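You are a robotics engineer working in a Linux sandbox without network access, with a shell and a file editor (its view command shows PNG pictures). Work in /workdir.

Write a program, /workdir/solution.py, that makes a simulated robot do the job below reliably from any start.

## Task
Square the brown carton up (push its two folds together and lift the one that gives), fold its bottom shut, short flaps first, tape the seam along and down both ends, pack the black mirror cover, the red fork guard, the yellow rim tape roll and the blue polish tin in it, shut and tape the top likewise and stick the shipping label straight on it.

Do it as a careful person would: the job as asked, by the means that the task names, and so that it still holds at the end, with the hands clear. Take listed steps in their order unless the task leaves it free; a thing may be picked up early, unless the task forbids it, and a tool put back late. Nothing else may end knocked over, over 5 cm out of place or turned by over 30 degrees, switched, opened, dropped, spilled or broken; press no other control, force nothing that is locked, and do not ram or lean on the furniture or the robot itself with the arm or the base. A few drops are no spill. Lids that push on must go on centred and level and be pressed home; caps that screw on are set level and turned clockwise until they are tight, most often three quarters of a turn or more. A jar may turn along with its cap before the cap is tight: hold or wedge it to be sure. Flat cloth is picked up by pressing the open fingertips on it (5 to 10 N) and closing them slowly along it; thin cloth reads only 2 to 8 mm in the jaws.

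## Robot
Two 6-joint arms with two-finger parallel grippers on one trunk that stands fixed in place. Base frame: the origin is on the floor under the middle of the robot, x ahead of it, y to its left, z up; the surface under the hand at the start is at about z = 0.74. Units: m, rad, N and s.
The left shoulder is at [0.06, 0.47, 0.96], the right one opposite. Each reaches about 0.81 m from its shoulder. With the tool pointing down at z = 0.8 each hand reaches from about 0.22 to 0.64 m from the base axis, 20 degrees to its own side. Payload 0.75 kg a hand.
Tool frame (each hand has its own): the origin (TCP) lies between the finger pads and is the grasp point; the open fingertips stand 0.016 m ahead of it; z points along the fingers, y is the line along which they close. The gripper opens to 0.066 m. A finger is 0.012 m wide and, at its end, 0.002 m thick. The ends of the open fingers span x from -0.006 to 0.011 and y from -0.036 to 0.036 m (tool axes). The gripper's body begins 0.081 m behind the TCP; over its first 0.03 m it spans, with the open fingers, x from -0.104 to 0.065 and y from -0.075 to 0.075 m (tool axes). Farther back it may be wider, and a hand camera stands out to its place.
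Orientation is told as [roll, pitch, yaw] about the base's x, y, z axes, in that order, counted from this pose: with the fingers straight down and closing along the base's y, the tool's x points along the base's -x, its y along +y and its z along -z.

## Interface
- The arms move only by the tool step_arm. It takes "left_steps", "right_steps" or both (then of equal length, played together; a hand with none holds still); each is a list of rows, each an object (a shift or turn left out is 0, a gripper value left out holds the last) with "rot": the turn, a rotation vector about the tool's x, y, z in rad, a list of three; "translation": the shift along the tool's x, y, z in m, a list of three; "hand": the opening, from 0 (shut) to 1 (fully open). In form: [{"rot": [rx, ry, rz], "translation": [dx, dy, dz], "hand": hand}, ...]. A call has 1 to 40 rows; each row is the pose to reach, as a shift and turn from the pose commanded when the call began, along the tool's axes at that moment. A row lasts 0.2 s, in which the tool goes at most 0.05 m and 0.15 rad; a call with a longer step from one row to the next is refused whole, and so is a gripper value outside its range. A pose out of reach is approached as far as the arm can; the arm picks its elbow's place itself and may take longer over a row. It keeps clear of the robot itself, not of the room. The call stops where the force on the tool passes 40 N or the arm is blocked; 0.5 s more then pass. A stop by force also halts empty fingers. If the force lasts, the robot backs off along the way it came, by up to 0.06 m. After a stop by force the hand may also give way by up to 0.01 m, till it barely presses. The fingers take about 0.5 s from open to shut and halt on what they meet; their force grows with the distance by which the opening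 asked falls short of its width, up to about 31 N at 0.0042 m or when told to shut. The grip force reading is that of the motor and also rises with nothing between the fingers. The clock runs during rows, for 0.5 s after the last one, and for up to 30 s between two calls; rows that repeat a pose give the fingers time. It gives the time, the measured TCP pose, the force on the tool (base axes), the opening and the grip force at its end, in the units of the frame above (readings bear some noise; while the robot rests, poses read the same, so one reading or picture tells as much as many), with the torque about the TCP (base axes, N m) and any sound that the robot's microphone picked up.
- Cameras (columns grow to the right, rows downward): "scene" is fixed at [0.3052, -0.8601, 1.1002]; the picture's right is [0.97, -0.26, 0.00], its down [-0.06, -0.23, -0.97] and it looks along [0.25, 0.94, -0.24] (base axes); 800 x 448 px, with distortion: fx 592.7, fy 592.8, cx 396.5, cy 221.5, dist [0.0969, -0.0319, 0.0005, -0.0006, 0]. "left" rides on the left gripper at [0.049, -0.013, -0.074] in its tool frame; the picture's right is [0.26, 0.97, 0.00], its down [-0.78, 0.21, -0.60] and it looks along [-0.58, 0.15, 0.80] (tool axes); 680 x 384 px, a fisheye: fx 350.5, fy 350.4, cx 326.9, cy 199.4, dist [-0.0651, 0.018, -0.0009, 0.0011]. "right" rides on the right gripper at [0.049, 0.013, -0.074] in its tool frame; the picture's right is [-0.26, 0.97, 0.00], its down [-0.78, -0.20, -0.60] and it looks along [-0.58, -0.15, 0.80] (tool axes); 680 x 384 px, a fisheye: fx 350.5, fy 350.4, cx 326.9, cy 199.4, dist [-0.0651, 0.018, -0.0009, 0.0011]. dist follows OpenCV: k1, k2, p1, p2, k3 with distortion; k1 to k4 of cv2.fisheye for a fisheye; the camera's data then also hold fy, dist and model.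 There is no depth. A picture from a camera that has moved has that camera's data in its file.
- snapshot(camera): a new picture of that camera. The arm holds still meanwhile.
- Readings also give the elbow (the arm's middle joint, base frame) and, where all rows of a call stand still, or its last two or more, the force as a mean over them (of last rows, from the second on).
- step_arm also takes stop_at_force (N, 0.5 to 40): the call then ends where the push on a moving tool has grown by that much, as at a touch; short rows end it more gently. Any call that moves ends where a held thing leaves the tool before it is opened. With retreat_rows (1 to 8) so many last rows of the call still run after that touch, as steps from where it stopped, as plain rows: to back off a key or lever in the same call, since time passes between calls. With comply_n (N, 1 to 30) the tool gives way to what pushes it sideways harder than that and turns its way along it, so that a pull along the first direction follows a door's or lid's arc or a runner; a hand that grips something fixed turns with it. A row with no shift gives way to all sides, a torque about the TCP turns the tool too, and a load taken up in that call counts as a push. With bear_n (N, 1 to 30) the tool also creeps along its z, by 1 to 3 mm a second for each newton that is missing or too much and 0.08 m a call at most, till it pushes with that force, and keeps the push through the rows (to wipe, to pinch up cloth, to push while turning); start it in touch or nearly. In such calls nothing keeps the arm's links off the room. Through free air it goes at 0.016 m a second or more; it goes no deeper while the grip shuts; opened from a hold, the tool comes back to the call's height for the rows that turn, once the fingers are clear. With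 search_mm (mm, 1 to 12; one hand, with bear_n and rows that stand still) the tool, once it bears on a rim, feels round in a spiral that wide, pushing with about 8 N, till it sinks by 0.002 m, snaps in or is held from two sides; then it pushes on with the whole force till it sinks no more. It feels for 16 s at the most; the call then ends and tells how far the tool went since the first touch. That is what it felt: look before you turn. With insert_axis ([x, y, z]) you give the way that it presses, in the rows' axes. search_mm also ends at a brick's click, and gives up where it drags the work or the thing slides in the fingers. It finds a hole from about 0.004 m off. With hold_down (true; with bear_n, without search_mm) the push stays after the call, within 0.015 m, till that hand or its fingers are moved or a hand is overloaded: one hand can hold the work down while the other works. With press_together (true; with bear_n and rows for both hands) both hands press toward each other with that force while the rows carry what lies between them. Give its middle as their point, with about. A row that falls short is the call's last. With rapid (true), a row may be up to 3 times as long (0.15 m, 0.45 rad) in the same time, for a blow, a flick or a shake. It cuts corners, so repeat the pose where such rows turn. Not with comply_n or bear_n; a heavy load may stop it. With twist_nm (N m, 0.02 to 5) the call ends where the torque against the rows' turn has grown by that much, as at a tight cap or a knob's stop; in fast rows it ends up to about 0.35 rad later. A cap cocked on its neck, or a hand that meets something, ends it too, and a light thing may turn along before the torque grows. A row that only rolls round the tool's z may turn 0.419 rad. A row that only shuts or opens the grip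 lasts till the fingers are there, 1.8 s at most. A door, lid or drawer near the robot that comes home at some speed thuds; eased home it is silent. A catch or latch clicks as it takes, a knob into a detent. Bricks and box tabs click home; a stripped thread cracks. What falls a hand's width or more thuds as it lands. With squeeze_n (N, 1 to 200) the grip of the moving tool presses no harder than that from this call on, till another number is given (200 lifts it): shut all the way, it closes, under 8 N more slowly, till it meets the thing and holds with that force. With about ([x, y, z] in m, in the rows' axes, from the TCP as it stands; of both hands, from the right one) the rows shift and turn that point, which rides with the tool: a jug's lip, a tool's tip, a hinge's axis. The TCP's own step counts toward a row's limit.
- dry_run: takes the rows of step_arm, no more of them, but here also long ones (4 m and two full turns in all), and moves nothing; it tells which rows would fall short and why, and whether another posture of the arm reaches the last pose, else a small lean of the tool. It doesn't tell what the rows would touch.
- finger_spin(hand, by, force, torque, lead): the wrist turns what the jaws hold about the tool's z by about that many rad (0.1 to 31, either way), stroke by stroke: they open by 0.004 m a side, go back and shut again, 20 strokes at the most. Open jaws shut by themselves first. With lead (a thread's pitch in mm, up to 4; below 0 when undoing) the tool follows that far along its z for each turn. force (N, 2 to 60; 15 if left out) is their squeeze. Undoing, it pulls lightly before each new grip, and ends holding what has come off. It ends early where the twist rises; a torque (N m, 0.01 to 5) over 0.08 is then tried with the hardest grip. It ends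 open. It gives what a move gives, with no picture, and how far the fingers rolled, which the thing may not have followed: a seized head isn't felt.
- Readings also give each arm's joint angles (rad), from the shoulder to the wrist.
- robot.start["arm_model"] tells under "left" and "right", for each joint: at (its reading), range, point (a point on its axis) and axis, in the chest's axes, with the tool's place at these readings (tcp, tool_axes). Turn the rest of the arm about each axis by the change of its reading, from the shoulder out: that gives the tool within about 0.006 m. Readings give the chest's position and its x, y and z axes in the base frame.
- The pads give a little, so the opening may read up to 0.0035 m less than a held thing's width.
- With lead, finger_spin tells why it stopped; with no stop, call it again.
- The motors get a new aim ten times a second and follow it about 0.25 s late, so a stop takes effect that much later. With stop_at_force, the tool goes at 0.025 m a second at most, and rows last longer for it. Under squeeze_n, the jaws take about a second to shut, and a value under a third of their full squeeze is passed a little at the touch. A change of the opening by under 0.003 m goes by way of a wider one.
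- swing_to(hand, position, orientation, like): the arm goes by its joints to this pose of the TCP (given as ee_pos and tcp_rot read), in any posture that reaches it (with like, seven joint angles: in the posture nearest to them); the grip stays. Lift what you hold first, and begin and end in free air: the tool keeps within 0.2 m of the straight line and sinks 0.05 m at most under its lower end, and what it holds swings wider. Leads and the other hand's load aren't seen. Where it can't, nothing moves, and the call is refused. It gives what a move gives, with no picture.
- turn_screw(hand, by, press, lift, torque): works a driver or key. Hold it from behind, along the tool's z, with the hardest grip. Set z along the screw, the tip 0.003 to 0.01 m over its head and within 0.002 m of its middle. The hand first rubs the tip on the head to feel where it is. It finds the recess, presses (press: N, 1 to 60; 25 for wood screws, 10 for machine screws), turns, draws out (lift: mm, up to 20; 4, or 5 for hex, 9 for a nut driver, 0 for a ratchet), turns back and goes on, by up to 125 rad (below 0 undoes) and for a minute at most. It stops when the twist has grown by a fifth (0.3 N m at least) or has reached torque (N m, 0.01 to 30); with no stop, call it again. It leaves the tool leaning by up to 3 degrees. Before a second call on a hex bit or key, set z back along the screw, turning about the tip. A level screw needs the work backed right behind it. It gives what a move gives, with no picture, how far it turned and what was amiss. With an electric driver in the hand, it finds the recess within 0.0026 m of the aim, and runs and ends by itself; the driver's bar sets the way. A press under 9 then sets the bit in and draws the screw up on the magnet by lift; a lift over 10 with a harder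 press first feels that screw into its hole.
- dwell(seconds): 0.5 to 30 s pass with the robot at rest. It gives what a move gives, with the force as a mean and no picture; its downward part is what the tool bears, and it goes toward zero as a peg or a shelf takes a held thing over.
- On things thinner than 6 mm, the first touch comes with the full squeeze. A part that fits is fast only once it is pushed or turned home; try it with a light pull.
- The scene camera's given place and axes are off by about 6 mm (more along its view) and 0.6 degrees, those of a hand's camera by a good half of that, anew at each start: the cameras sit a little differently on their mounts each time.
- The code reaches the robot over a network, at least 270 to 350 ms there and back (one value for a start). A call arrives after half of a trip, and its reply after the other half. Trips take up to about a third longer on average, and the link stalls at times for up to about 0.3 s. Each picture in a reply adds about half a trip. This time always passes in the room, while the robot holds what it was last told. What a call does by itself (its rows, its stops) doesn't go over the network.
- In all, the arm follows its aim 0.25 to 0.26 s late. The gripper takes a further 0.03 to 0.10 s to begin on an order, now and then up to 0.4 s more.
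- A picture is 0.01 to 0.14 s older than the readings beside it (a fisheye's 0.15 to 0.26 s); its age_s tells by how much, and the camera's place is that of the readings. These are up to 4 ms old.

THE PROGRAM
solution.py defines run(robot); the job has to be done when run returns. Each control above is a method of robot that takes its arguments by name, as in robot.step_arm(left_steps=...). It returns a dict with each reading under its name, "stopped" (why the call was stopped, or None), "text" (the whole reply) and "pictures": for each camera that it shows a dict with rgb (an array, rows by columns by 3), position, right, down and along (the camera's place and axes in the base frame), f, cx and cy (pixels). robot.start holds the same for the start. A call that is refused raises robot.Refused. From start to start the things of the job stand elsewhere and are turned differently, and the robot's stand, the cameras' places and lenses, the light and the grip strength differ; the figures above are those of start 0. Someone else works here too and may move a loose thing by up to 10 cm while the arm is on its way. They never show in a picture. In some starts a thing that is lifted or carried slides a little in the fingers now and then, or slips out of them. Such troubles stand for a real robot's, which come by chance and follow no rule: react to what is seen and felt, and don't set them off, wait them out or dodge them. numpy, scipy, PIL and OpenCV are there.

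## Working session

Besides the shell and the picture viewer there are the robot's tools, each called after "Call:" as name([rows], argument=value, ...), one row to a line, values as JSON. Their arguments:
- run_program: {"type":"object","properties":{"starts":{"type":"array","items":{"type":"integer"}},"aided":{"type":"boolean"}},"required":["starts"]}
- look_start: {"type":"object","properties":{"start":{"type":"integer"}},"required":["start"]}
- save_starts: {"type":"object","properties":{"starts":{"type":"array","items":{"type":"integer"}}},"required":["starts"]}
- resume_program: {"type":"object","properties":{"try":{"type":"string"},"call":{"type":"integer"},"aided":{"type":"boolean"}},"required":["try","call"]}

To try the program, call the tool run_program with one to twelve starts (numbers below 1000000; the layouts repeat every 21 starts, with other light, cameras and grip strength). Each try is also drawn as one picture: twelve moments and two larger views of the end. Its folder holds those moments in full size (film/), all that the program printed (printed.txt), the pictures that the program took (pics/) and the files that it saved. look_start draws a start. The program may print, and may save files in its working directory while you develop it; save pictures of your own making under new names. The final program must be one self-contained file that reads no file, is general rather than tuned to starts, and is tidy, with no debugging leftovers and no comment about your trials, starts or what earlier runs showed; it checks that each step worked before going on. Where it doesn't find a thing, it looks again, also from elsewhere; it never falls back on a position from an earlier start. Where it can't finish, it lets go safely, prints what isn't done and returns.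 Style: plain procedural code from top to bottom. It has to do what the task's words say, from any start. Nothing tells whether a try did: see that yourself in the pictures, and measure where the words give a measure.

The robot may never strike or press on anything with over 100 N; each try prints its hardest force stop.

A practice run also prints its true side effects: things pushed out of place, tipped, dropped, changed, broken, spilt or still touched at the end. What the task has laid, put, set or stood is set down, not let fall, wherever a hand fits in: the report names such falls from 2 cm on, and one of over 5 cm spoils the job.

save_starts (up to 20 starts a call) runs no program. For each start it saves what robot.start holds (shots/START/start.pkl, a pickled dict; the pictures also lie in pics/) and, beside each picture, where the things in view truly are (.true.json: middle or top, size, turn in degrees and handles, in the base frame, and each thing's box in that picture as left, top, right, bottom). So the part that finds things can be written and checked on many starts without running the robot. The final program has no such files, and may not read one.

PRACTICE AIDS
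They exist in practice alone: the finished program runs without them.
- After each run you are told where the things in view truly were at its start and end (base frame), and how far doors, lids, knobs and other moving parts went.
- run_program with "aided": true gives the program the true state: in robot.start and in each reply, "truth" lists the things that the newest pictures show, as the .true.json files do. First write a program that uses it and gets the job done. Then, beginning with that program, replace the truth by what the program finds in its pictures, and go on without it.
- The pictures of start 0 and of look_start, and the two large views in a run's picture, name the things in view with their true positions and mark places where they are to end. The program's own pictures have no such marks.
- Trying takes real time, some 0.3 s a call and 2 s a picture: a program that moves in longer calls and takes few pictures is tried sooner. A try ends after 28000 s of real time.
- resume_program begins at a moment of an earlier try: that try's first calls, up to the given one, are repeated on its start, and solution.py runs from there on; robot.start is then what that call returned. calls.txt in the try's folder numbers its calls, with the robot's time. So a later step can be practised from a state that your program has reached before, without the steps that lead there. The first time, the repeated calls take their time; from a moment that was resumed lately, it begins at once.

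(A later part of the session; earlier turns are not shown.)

```bash
cd /workdir; ./lg 190 059_start4 | grep -v "agreement\|fit_shape\|fold_pose\|long_flap_pose" | cut -c1-190 | head -170
```

```text
/workdir/runs/059_start4
  < #35 fit_arms = [ 0.43   0.018 89.946] 
< #35 calibrate = [ 0.43   0.018 89.946] | carton [0.43  0.095 0.742] y-90.0 t0, RBF 0
< #35 choose_places = ([  0.37   0.02 100.  ], [  0.37  -0.02 158.  ]) 
> #35 t63 square_up
  < #40 fit_lying = [ 0.43   0.018 89.883  2.35 ] | carton [0.43  0.095 0.742] y-90.0 t0, RW 2
    < #45 give = -0.004 
  < #45 push_folds = True 
#46    corner_pose[np.float64(89.9463751636823), 36, 0, 55, 7] L e[-3 -6 -1] F[ 5  3 -2] w50 R e[-2  6  2] F[ 4 -4  0] w50 | carton [0.428, 0.082, 0.779] y-90 t21, RW 53
      ~ #47 True L e[-3 -3 -2] F[2 2 2] R e[-7  8 -3] F[-1 -1  2]
#47    corner_pose[np.float64(100.0), 57.0, 90, 20.0, 5.5] L e[-3 -3 -2] F[2 2 2] w50 R e[-7  8 -3] F[-1 -1  2] w50 | carton [0.304, 0.071, 0.932] y-108 t93, RBF 1, RW 69
#48    corner_pose[np.float64(100.0), 70, 90, 20, 5] L e[ 0 -2  2] F[-4  6  6] w50 R e[-4  5  0] F[-5 -5  3] w50 | carton [0.303, 0.064, 0.866] y-112 t90, RBF 1, RW 78
  < #48 stand_up = True 
#49    corner_pose[np.float64(100.0), 129, 90, 20, 4] L e[-2 -1  1] F[-4  7  3] w50 R e[-5  3 -1] F[-6 -8  3] w50 | carton [0.29, 0.012, 0.867] y-127 t90, RBF 1, RW 135
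#51    corner_pose[np.float64(100.0), 80, 90, 20, 0, 0.02] L e[-2 -1 -3] F[ 2 -2 -4] w50 R e[-1  0 -5] F[ 6  2 -3] w50 | carton [0.295, 0.049, 0.866] y-118 t90, RBF 1, RW 97
#52    corner_pose[np.float64(100.0), 80, 90, 20, 0, 0.06] L e[ 1 -1 -3] F[ 2  0 -4] w50 R e[ 0  1 -5] F[ 6  2 -3] w50 | carton [0.295, 0.049, 0.866] y-118 t90, RBF 1, RW 97
  < #52 overbend = None 
  < #61 find_standing = box([0.367 0.022] a241.4 sk8.3 fl[ 0  1 -1  0]) | carton [0.295 0.049 0.866] y-118.0 t90, RBF 1, RW 97
< #61 square_up = box([0.367 0.022] a241.4 sk8.3 fl[ 0  1 -1  0]) 
> #61 t0 turn_to
  < #73 find_standing = box([ 0.36  -0.014] a158.5 sk0.4 fl[-1  1  0 -1]) | carton [0.388 0.058 0.866] y158.0 t90, RBF 1, RW 90
< #73 turn_to = box([ 0.36  -0.014] a158.5 sk0.4 fl[-1  1  0 -1]) 
> #73 t0 splay
  < #90 find_standing = box([ 0.369 -0.019] a157.5 sk0.0 fl[  0   0 -34 -37]) | BBF -37, carton [0.398 0.052 0.866] y158.0 t90, FBF -36, RBF 1, RW 90
< #90 splay = box([ 0.369 -0.019] a157.5 sk0.0 fl[  0   0 -34 -37]) 
> #90 t0 fold_flaps
  < #97 fold_short_flaps = True 
  < #103 find_standing = box([ 0.367 -0.021] a157.1 sk-0.9 fl[ 86  87 -34 -38]) | BBF -36, BTF 1, carton [0.399 0.049 0.866] y157.0 t90, FBF -36, LBF 90, RBF 86, RW 89
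      ~ #109 True L e[ 8  8 -1] F[0 4 9] R e[ 0 -6 -2] F[-3 -7  8]
  < #112 fold_long_flaps = True 
  < #117 find_standing = box([ 0.369 -0.025] a156.8 sk-2.3 fl[88 88 73 53]) | BBF 53, carton [0.402 0.046 0.866] y157.0 t90, FBF 53, LBF 90, RBF 88, RW 87
< #117 fold_flaps = box([ 0.369 -0.025] a156.8 sk-2.3 fl[88 88 73 53]) 
> #117 t0 tape_seam
  > #117 t0 take_gun
    < #123 seek = gun([ 0.415 -0.32 ] a9.8) | cover [0.505 0.273 0.755] y5.0 t0, tin [0.604 0.199 0.754] y-99.0 t0, guard [0.355 0.411 0.753] y-27.0 t0, gun [ 0.414 -0.321  0.769] y10.0 t0, 
    < #126 still_there = True 
      #129 roller d-169 n-232 z-114 el42.2 tilt51.6 box[ 0.372 -0.025]/157
  < #130 take_gun = gun([ 0.415 -0.32 ] a9.8) 
  > #130 t324 lay_tape
      #134 roller d-29 n8 z44 el41.9 tilt-0.9 box[ 0.372 -0.025]/157
      held [-45.1 -20.7 -14.1] rot [-0.4 -0.8  0.5] {'centre': [0.533, -0.086, 1.108], 'yaw': -15.0, 'tilt': 91}
      ~ #136 True R e[ 1  3 -7] F[10  8  1]
      #136 roller d-31 n1 z29 el41.7 tilt0.3 box[ 0.372 -0.025]/157
      held [-45.5 -22.3 -14. ] rot [-0.7 -0.8  0.4] {'centre': [0.532, -0.09, 1.093], 'yaw': -29.0, 'tilt': 89}
      #138 roller d-30 n-0 z29 el41.7 tilt0.4 box[ 0.372 -0.024]/157
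      #139 roller d-27 n-1 z-41 el42.0 tilt-0.0 box[ 0.372 -0.024]/157
   !! #140 ['heard: rip, rip']
      #140 roller d20 n-0 z14 el41.8 tilt0.2 box[ 0.372 -0.024]/157
   !! #141 ['heard: rip, rip']
      #141 roller d81 n-3 z12 el42.1 tilt0.6 box[ 0.373 -0.024]/157
   !! #145 ['heard: rip, rip, rip, rip']
      #145 roller d213 n-0 z14 el42.6 tilt-0.0 box[ 0.372 -0.024]/157
      #146 roller d246 n4 z-12 el42.5 tilt0.0 box[ 0.372 -0.024]/157
   !! #147 ['heard: rip, rip']
      #147 roller d233 n0 z-42 el42.4 tilt0.6 box[ 0.372 -0.024]/157
   !! #148 ['heard: snap']
      #148 roller d238 n1 z-47 el42.2 tilt-0.7 box[ 0.372 -0.024]/157
      #149 roller d270 n-2 z45 el42.0 tilt0.8 box[ 0.372 -0.024]/157
      #151 roller d278 n-201 z82 el41.9 tilt0.4 box[ 0.372 -0.024]/157
  < #151 lay_tape = None 
      #152 roller d-193 n-244 z-121 el42.3 tilt62.2 box[ 0.372 -0.024]/157
  < #156 return_gun = None 
  < #161 find_standing = box([ 0.369 -0.023] a156.9 sk-2.0 fl[89 89 82 82]) | BBF 90, carton [0.402 0.047 0.866] y157.0 t90, FBF 90, LBF 90, RBF 90, RW 87
    < #164 shows_tape = True 
    < #164 shows_tape = True 
    < #167 shows_tape = True 
    < #167 shows_tape = True 
  < #167 is_taped = True 
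< #167 tape_seam = box([ 0.369 -0.023] a156.9 sk-2.0 fl[89 89 82 82]) 
> #167 t0 turn_over
  < #183 find_standing = box([ 0.364 -0.021] a158.3 sk2.7 fl[ 0  0  0 -1]) | BTF -1, carton [0.39  0.052 0.792] y-22.0 t90, FTF 1, LBF 90, RW 87
< #183 turn_over = box([ 0.364 -0.021] a158.3 sk2.7 fl[ 0  0  0 -1]) 
> #183 t0 turn_to
< #183 turn_to = box([ 0.364 -0.021] a158.3 sk2.7 fl[ 0  0  0 -1]) 
> #183 t0 splay
  < #200 find_standing = box([ 0.37  -0.021] a157.8 sk2.2 fl[  0   1 -35 -36]) | BTF -37, carton [0.396 0.051 0.792] y-22.0 t90, FTF -37, LBF 89, RW 87
< #200 splay = box([ 0.37  -0.021] a157.8 sk2.2 fl[  0   1 -35 -36]) 
> #200 t0 pack
  > #201 t490 pack_one mirror cover
    < #204 seek = patch([0.506 0.271] h6.1 102x48) | cover [0.505 0.273 0.755] y5.0 t0, tin [0.604 0.199 0.754] y-99.0 t0, guard [0.355 0.411 0.753] y-27.0 t0, gun [ 0.414 -0.322  0.769] y10
    < #207 still_there = True 
      ~ #210 True L e[-3  0 -9] F[-2  1 -2]
  < #214 pack_one = None 
  > #214 t519 pack_one fork guard
    < #219 seek = patch([0.356 0.406] h156.0 136x40) | cover [ 0.322 -0.012  0.762] y67.0 t0, tin [0.604 0.199 0.754] y-99.0 t0, guard [0.355 0.411 0.753] y-27.0 t0, gun [ 0.414 -0.322  0.76
    < #222 still_there = True 
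  < #229 pack_one = None 
  > #229 t551 pack_one rim tape roll
    < #234 seek = patch([0.635 0.064] h164.6 61x58) | cover [ 0.322 -0.011  0.762] y67.0 t0, tin [0.604 0.199 0.754] y-99.0 t0, guard [ 0.434 -0.045  0.76 ] y-116.0 t0, label [ 0.585 -0.235 
    < #238 still_there = True 
  < #245 pack_one = None 
  > #245 t586 pack_one polish tin
    < #250 seek = patch([0.606 0.198] h81.9 59x59) | cover [ 0.316 -0.007  0.762] y65.0 t0, tin [0.604 0.199 0.754] y-99.0 t0, guard [ 0.434 -0.045  0.76 ] y-116.0 t0, gun [ 0.414 -0.322  0.
    < #253 still_there = True 
      ~ #256 True L e[-3 -1 -9] F[ 9 -3 -3]
  < #260 pack_one = None 
  < #265 find_standing = box([ 0.37 -0.02] a157.6 sk2.2 fl[ -1   1 -35 -37]) | BTF -37, carton [0.396 0.052 0.792] y-22.0 t90, FTF -37, LBF 89, RW 87
< #265 pack = box([ 0.37 -0.02] a157.6 sk2.2 fl[ -1   1 -35 -37]) 
> #265 t0 fold_flaps
  < #272 fold_short_flaps = True 
  < #278 find_standing = box([ 0.369 -0.023] a157.7 sk2.2 fl[ 86  89 -35 -37]) | BTF -37, carton [0.395 0.05  0.792] y-22.0 t90, FTF -37, LBF 89, LTF 85, RTF 90, RW 87
  < #287 fold_long_flaps = True 
  < #292 find_standing = box([ 0.364 -0.033] a159.2 sk1.6 fl[83 88 55 52]) | BBF 90, BTF 53, carton [0.389 0.041 0.792] y-21.0 t90, FTF 53, LTF 88, RTF 90, RW 88
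< #292 fold_flaps = box([ 0.364 -0.033] a159.2 sk1.6 fl[83 88 55 52]) 
> #292 t0 tape_seam
  > #292 t0 take_gun
    < #295 seek = gun([ 0.415 -0.321] a9.6) | cover [ 0.31  -0.02   0.762] y66.0 t0, tin [ 0.36  -0.057  0.779] y-149.0 t4, feeder [ 0.611 -0.235  0.777] y-90.0 t0, guard [ 0.43  -0.054  0.7
    < #298 still_there = True 
      #301 roller d-170 n-237 z-40 el41.8 tilt51.1 box[ 0.361 -0.031]/159
  < #302 take_gun = gun([ 0.415 -0.321] a9.6) 
  > #302 t760 lay_tape
      #306 roller d-35 n10 z46 el41.8 tilt-0.7 box[ 0.361 -0.031]/159
      held [-43.8 -19.7 -13.8] rot [-0.4 -0.9  0.2] {'centre': [0.531, -0.087, 1.036], 'yaw': -15.0, 'tilt': 91}
      #308 roller d-37 n0 z31 el42.2 tilt1.0 box[ 0.361 -0.031]/159
      held [-44.3 -21.3 -13.8] rot [-0.6 -1.   0.4] {'centre': [0.53, -0.092, 1.021], 'yaw': -28.0, 'tilt': 89}
      #310 roller d-36 n-1 z31 el42.4 tilt1.1 box[ 0.361 -0.031]/159
      #311 roller d-33 n2 z-42 el41.8 tilt-0.1 box[ 0.361 -0.031]/159
   !! #312 ['heard: rip, rip']
      #312 roller d14 n1 z17 el41.7 tilt0.3 box[ 0.361 -0.031]/159
   !! #313 ['heard: rip, rip']
      #313 roller d74 n-2 z12 el41.9 tilt0.8 box[ 0.361 -0.031]/159
   !! #317 ['heard: rip, rip, rip, rip, rip']
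      #317 roller d211 n0 z13 el42.0 tilt-0.3 box[ 0.361 -0.03 ]/159
      #318 roller d240 n1 z-11 el42.3 tilt0.3 box[ 0.361 -0.03 ]/159
   !! #319 ['heard: rip, rip']
      #319 roller d226 n-1 z-39 el42.7 tilt0.8 box[ 0.361 -0.031]/159
   !! #320 ['heard: snap']
      #320 roller d229 n-0 z-45 el42.6 tilt-0.2 box[ 0.361 -0.031]/159
      #321 roller d263 n-5 z44 el42.3 tilt1.8 box[ 0.361 -0.031]/159
      #323 roller d266 n-201 z85 el42.3 tilt0.7 box[ 0.361 -0.031]/159
  < #323 lay_tape = None 
      #324 roller d-187 n-242 z-48 el41.9 tilt61.8 box[ 0.361 -0.031]/159
  < #328 return_gun = None 
  < #333 find_standing = box([ 0.364 -0.032] a159.4 sk1.6 fl[81 88 85 83]) | BBF 90, BTF 90, carton [0.389 0.041 0.792] y-21.0 t90, FTF 90, LBF 89, LTF 90, RTF 90
    < #336 shows_tape = True 
    < #336 shows_tape = True 
    < #339 shows_tape = True 
    < #339 shows_tape = True 
  < #339 is_taped = True 
< #339 tape_seam = box([ 0.364 -0.032] a159.4 sk1.6 fl[81 88 85 83]) 
> #339 t0 stick_label
    < #346 seek = patch([ 0.585 -0.233] h179.9 117x81) | cover [ 0.31  -0.02   0.762] y66.0 t0, tin [ 0.36  -0.057  0.779] y-150.0 t4, feeder [ 0.611 -0.235  0.777] y-90.0 t0, guard [ 0.429 
  < #353 take_label = True 
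   !! #366 ['right hand out of reach, approached as far as the arm can: row 2 (row 2: joint 5 at its end (1 is at the shoulder); short by 0.004 m and 0.017 rad)']
    ~ #366 False R e[0 0 0] F[ 0 -9  0]
< #376 stick_label = None 
> #376 t0 let_go
< #380 let_go = None 
```

View /workdir/runs/059_start4/film.png

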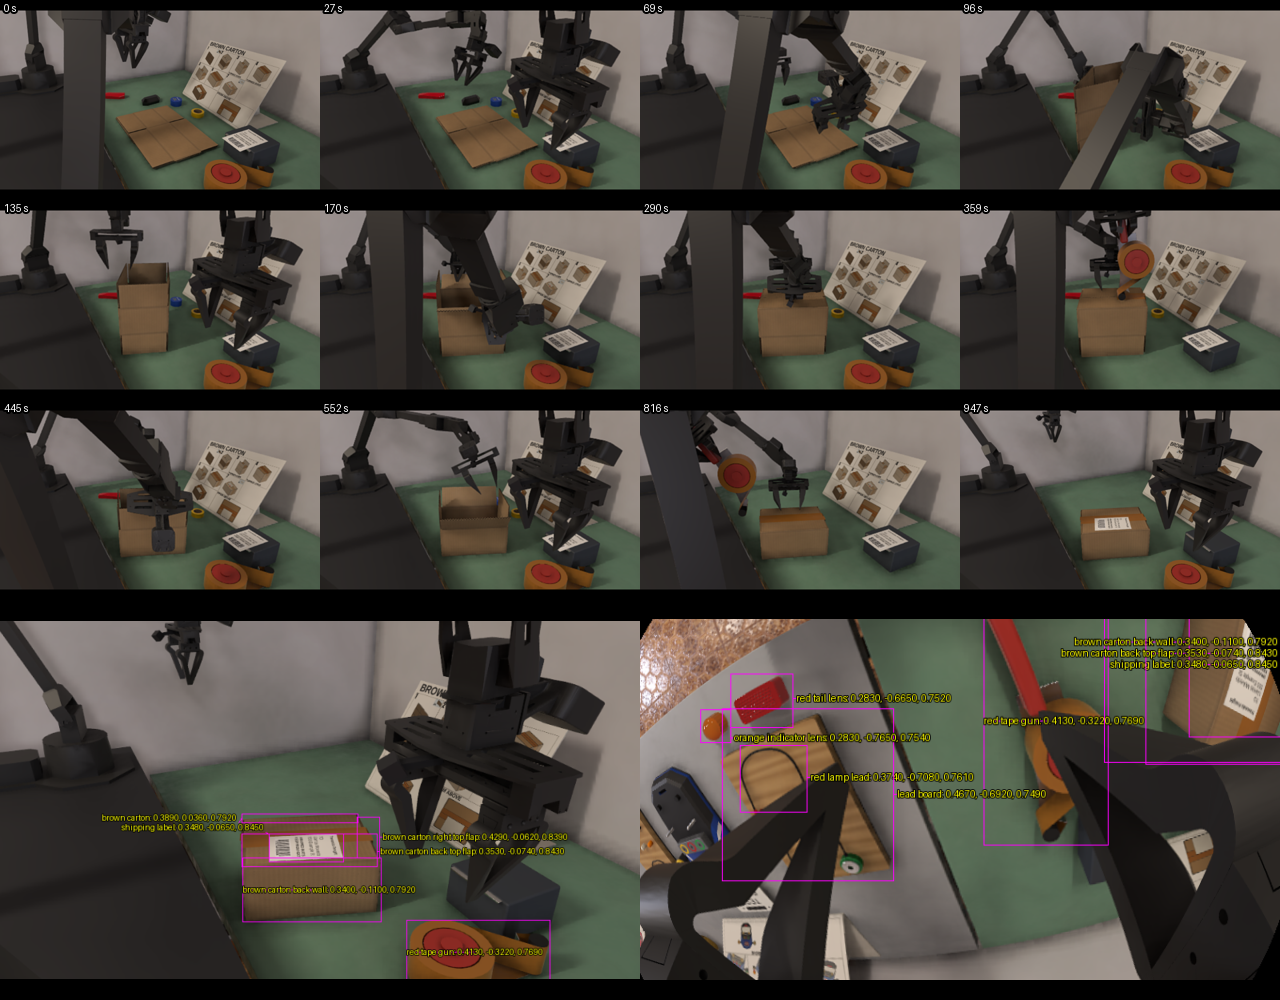

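```bash
cd /workdir; cat src/[a-y]*.py > tmp/fallback_0036.py; ./lg 200 059_start0 | grep -v "agreement\|fit_shape" | head -24; echo; ./lg 200 059_start9 | grep -v "fold_pose" | tail -32; echo; ./lg 200 059_start11 | grep -v "fold_pose\|long_flap_pose\|agreement\|fit_shape" | grep -n "~\|!!\|corner\|give\|stick\|seek\|False" | grep -v rip | cut -c1-190
```

```text
/workdir/runs/059_start0
    ~ #16 True L e[-1  1 -9] F[ 8 -9  2]
  < #35 fit_arms = [  0.45    0.061 109.756] 
< #35 calibrate = [  0.45    0.061 109.756] | carton [0.426 0.128 0.742] y-71.0 t0, LW 2
< #35 choose_places = ([  0.37   0.02 100.  ], [  0.37  -0.02 158.  ]) 
> #35 t65 square_up
#38    fold_pose[np.float64(2.0), 0, 0.04, 0.015] L e[-1  1 -1] F[1 0 3] w50 R e[-1  0 -1] F[1 0 2] w50 | carton [0.426, 0.128, 0.742] y-71 t0, RW 2
  < #40 fit_lying = [  0.45    0.06  109.992   2.379] | carton [0.426 0.128 0.742] y-71.0 t0, RW 2
#41    fold_pose[np.float64(2.0), 0, 0, 0.015, 0.001] L e[-3  2  0] F[-9  8 18] w49 R e[-2  1 -1] F[-5 -3  2] w50 | carton [0.426, 0.128, 0.742] y-71 t0, RW 2
#42    fold_pose[np.float64(2.0), 0, 0, 0.007, -0.0] L e[-3  3  0] F[-12  12  19] w49 R e[-1  0  0] F[-6 -4  1] w50 | carton [0.426, 0.129, 0.742] y-71 t0, RW 2
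#43    fold_pose[np.float64(2.0), 2, 0, 0, np.float64(0.0003975840489331084)] L e[-2  3  0] F[-6  9  9] w49 R e[-1  1 -1] F[-5 -6  3] w50 | carton [0.425, 0.136, 0.742] y-71 t0, RW 2
#44    fold_pose[np.float64(2.0), 6, 0, 0, np.float64(0.0007569847535280338)] L e[1 2 1] F[-3 10  1] w50 R e[ 0  0 -1] F[ -1 -10   1] w50 | carton [0.427, 0.135, 0.742] y-71 t0, RW 2
#45    fold_pose[30, np.float64(7.052745082298644)] L e[ 1  1 -1] F[-2  7  1] w50 R e[ 2 -5 -6] F[ 4 -7  0] w50 | carton [0.432, 0.12, 0.743] y-71 t1, RW 27
    < #45 give = -0.005 
  < #45 push_folds = True 
      ~ #46 True L e[-2 -4  1] F[ 3  1 -2] R e[-5 10  3] F[ 4 -4  3]
#46    corner_pose[np.float64(109.75572108934837), 36, 0, 55, 7] L e[-2 -4  1] F[ 3  1 -2] w50 R e[-5 10  3] F[ 4 -4  3] w50 | carton [0.429, 0.121, 0.781] y-71 t22, RW 54
      ~ #47 True L e[-3 -2 -2] F[0 3 1] R e[-7  8 -1] F[ 2 -2  1]
#47    corner_pose[np.float64(100.0), 57.0, 90, 20.0, 5.5] L e[-3 -2 -2] F[0 3 1] w50 R e[-7  8 -1] F[ 2 -2  1] w50 | carton [0.305, 0.069, 0.941] y-110 t97, RBF 1, RW 69
      ~ #48 True L e[-1 -3  1] F[-2  4  4] R e[-7  8  0] F[-3 -4  4]
#48    corner_pose[np.float64(100.0), 70, 90, 20, 5] L e[-1 -3  1] F[-2  4  4] w50 R e[-7  8  0] F[-3 -4  4] w50 | carton [0.301, 0.061, 0.866] y-114 t90, RBF 1, RW 68
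  < #48 stand_up = True 
#49    corner_pose[np.float64(100.0), 129, 90, 20, 4] L e[ 0 -2  1] F[-4  4  4] w50 R e[-5  5 -1] F[-3 -5  2] w50 | carton [0.289, 0.009, 0.865] y-126 t86, RW 41
#51    corner_pose[np.float64(100.0), 80, 90, 20, 0, 0.02] L e[-1  0 -4] F[ 4 -2 -4] w50 R e[-1  0 -6] F[ 6  3 -5] w50 | carton [0.234, 0.014, 0.839] y-117 t64, RW 32

> #73 t0 splay
      < #90 agreement = 0.931 
    < #90 fit_shape = [  0.361  -0.019 157.771  -0.289  -0.321  -0.583 -33.426 -37.476] 
  < #90 find_standing = box([ 0.361 -0.019] a157.8 sk-0.3 fl[  0  -1 -33 -37]) | BBF -37, carton [0.387 0.051 0.866] y158.0 t90, FBF -37, RW 89
< #90 splay = box([ 0.361 -0.019] a157.8 sk-0.3 fl[  0  -1 -33 -37]) 
> #90 t0 fold_flaps
  < #97 fold_short_flaps = True 
      < #103 agreement = 0.941 
    < #103 fit_shape = [  0.36   -0.021 157.811  -2.142  85.903  86.497 -32.068 -36.421] 
  < #103 find_standing = box([ 0.36  -0.021] a157.8 sk-2.1 fl[ 86  86 -32 -36]) | BBF -37, carton [0.389 0.048 0.866] y157.0 t90, FBF -37, LBF 90, RBF 85, RW 87
#107    long_flap_pose[-70, 0] L e[1 1 0] F[ 1 -1  2] w0 R e[0 1 2] F[2 1 2] w0 | BBF -37, carton [0.389, 0.048, 0.866] y157 t90, FBF -37, LBF 90, RBF 85, RW 87
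#108    long_flap_pose[30, 1] L e[ 0  2 -5] F[2 3 2] w0 R e[-1 -1 -3] F[-1 -4  3] w0 | BBF 32, carton [0.39, 0.046, 0.866] y156 t90, FBF 31, LBF 90, RBF 86, RW 88
      ~ #109 True L e[ 9  9 -1] F[2 4 9] R e[ 1 -4 -2] F[-3 -5  7]
#109    long_flap_pose[90, 1] L e[ 9  9 -1] F[2 4 9] w0 R e[ 1 -4 -2] F[-3 -5  7] w0 | BBF 90, carton [0.397, 0.045, 0.866] y156 t90, FBF 90, FTF 1, LBF 90, RBF 89, RW 87
#110    long_flap_pose[20, 0, 0.06] L e[ 0  0 -5] F[-1  1 -3] w0 R e[ 1  0 -1] F[ 0  0 -3] w0 | BBF 45, carton [0.392, 0.046, 0.866] y156 t90, FBF 45, LBF 90, RBF 87, RW 89
  < #110 fold_long_flaps = False 
      < #115 agreement = 0.577 
    < #115 fit_shape = None 
      < #115 agreement = 0.576 
    < #115 fit_shape = None 
      < #120 agreement = 0.524 
    < #120 fit_shape = None 
      < #120 agreement = 0.525 
    < #120 fit_shape = None 
      < #125 agreement = 0.575 
    < #125 fit_shape = None 
      < #125 agreement = 0.574 
    < #125 fit_shape = None 
  < #125 find_standing = None | BBF 45, carton [0.392 0.046 0.866] y156.0 t90, FBF 45, LBF 90, RBF 87, RW 89
> #125 t0 let_go
< #129 let_go = None 
Stopped: the carton does not stand as it should. Not done: folding the bottom, taping the bottom, packing, folding the top, taping the top, labelling.

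2:    ~ #29 True R e[ 0 -2 -8] F[ 1  3 -1]
8:    < #45 give = -0.002 
10:#46    corner_pose[np.float64(90.80253406062945), 36, 0, 55, 7] L e[-1 -3  1] F[ 3  0 -3] w50 R e[-4  5  1] F[ 3  2 -3] w50 | carton [0.302, 0.171, 0.783] y-89 t20, RW 49
11:#47    corner_pose[np.float64(90.0), 57.0, 90, 20.0, 5.5] L e[-5 -5 -3] F[1 2 0] w50 R e[-3  5 -1] F[ 0 -2  1] w50 | carton [0.303, 0.077, 0.94] y-117 t93, RW 67
12:#48    corner_pose[np.float64(90.0), 70, 90, 20, 5] L e[-2 -4  1] F[-3  4  4] w50 R e[-6  5  1] F[-3 -4  4] w50 | carton [0.298, 0.071, 0.866] y-122 t90, RBF 1, RW 78
14:#49    corner_pose[np.float64(90.0), 129, 90, 20, 4] L e[-3 -4  0] F[-4  9  2] w50 R e[-5  2 -1] F[-6 -8  4] w50 | carton [0.278, 0.022, 0.867] y-136 t90, RBF 1, RW 135
15:#51    corner_pose[np.float64(90.0), 80, 90, 20, 0, 0.02] L e[ 0  0 -4] F[ 4 -1 -4] w50 R e[-1  0 -4] F[ 5  1 -4] w50 | carton [0.289, 0.057, 0.866] y-128 t90, RBF 1, RW 97
16:#52    corner_pose[np.float64(90.0), 80, 90, 20, 0, 0.06] L e[ 0  0 -3] F[ 4  0 -3] w50 R e[ 0 -2 -3] F[ 4  1 -4] w50 | carton [0.289, 0.057, 0.866] y-128 t90, RBF 1, RW 97
29:      ~ #109 True L e[ 7  8 -2] F[0 5 8] R e[ 0 -4 -1] F[-2 -6  9]
35:    < #123 seek = gun([ 0.38 -0.25] a5.6) | cover [0.553 0.352 0.755] y3.0 t0, tin [0.534 0.205 0.754] y-145.0 t0, guard [0.315 0.454 0.753] y25.0 t0, gun [ 0.376 -0.252  0.769] y6.0 t0, 
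55:   !! #149 ['heard: snap']
70:    ~ #177 True L e[ 7 -1  8] F[-1 10  6] R e[0 1 0] F[-5 -9  3]
80:    < #205 seek = patch([0.555 0.352] h3.7 98x47) | cover [0.553 0.352 0.755] y3.0 t0, tin [0.534 0.205 0.754] y-145.0 t0, guard [0.315 0.454 0.753] y25.0 t0, gun [ 0.377 -0.255  0.769] y
84:    < #220 seek = patch([0.32  0.457] h22.7 137x39) | cover [ 0.313 -0.009  0.762] y-112.0 t0, tin [0.534 0.205 0.754] y-145.0 t0, guard [0.315 0.454 0.753] y25.0 t0, gun [ 0.377 -0.255  
88:    < #235 seek = patch([0.627 0.435] h165.2 59x58) | cover [ 0.313 -0.009  0.762] y-112.0 t0, tin [0.534 0.205 0.754] y-145.0 t0, guard [ 0.421 -0.042  0.76 ] y-112.0 t0, gun [ 0.377 -0.
90:      ~ #242 True L e[-1 -1 -9] F[ 1  0 -2]
93:    < #251 seek = patch([0.539 0.203] h20.0 59x58) | cover [ 0.306 -0.004  0.762] y-114.0 t0, tin [0.534 0.205 0.754] y-145.0 t0, guard [ 0.421 -0.042  0.76 ] y-112.0 t0, label [ 0.588 -0
95:      ~ #257 True L e[-4  1 -9] F[ 1  0 -2]
107:    < #296 seek = gun([ 0.381 -0.253] a4.5) | cover [ 0.3   -0.016  0.762] y-114.0 t0, tin [ 0.348 -0.055  0.779] y-135.0 t4, guard [ 0.417 -0.051  0.76 ] y-111.0 t0, gun [ 0.377 -0.255 
141:> #341 t0 stick_label
142:        ~ #353 True R e[-6  4  4] F[-9 -3 -1]
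143:    < #354 seek = patch([ 0.59  -0.154] h4.6 115x77) | cover [ 0.3   -0.016  0.762] y-114.0 t0, tin [ 0.347 -0.054  0.779] y-135.0 t4, feeder [ 0.614 -0.153  0.777] y-86.0 t0, guard [ 0.
145:   !! #374 ['the left forearm leant on something, up to 17 N', 'stopped (right hand): the arm was blocked; the commanded pose is now the measured one']
146:    ~ #375 True L e[34 18  4] F[ 7 -8 -2]
147:   !! #376 ['left hand out of reach, approached as far as the arm can: row 14 (row 14: the arm would meet the other arm; short by 0.008 m and 0.0 rad)', 'the left forearm leant on someth
148:    ~ #376 False L e[0 0 0] F[ 8 -8 -1]
149:   !! #377 ['the left forearm leant on something, up to 7 N']
150:    ~ #377 True L e[-6 -8 22] F[ 0 -1 -3]
151:   !! #378 ['left hand out of reach, approached as far as the arm can: row 2 (row 2: the arm would meet the other arm; short by 0.007 m and 0.087 rad)']
152:    ~ #378 False L e[0 0 0] F[-6  8 -1]
153:   !! #379 ['left hand out of reach, approached as far as the arm can: row 1 (row 1: the arm would meet the other arm; short by 0.017 m and 0.122 rad)']
154:    ~ #379 False L e[0 0 0] F[-4  7  1]
155:   !! #380 ['left hand out of reach, approached as far as the arm can: row 1 (row 1: the arm would meet the other arm; short by 0.016 m and 0.105 rad)']
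156:    ~ #380 False L e[0 0 0] F[-4  6 -1]
157:   !! #382 ['stopped in row 7 (left hand): the arm was blocked (hand on the other arm); the commanded pose is now the measured one']
158:    ~ #382 False L e[0 0 0] F[-3  4 -2]
159:    ~ #383 True L e[11 10 -1] F[-1  7 -8]
161:   !! #386 ['left hand out of reach, approached as far as the arm can: row 1 (row 1: the arm is stretched; short by 0.016 m and 0.017 rad)']
162:    ~ #386 False L e[0 0 0] F[-3 14 -6]
163:   !! #387 ['left hand out of reach, approached as far as the arm can: row 1 (row 1: the arm is stretched; short by 0.042 m and 0.07 rad)']
164:    ~ #387 False L e[0 0 0] F[-4 16 -4]
165:   !! #388 ['left hand out of reach, approached as far as the arm can: row 1 (row 1: the arm is stretched; short by 0.039 m and 0.07 rad)']
166:    ~ #388 False L e[0 0 0] F[-4 15 -4]
167:   !! #389 ['left hand out of reach, approached as far as the arm can: row 1 (row 1: the arm is stretched; short by 0.045 m and 0.07 rad)']
168:    ~ #389 False L e[0 0 0] F[-2 14 -4]
169:   !! #390 ['left hand out of reach, approached as far as the arm can: row 1 (row 1: the arm is stretched; short by 0.043 m and 0.07 rad)']
170:    ~ #390 False L e[0 0 0] F[-1 14 -6]
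171:   !! #391 ['left hand out of reach, approached as far as the arm can: row 1 (row 1: the arm is stretched; short by 0.045 m and 0.07 rad)']
172:    ~ #391 False L e[0 0 0] F[-1 13 -4]
175:    ~~~~~~^^
178:           ~^^^^^^^^
181:    ~~~~^^^^^^
184:    ~~~~~~^^^^^^^^^^^^^^^^^^^^^^^^^^^^^^^^^^^^^^^^^^^^^^^^^
```

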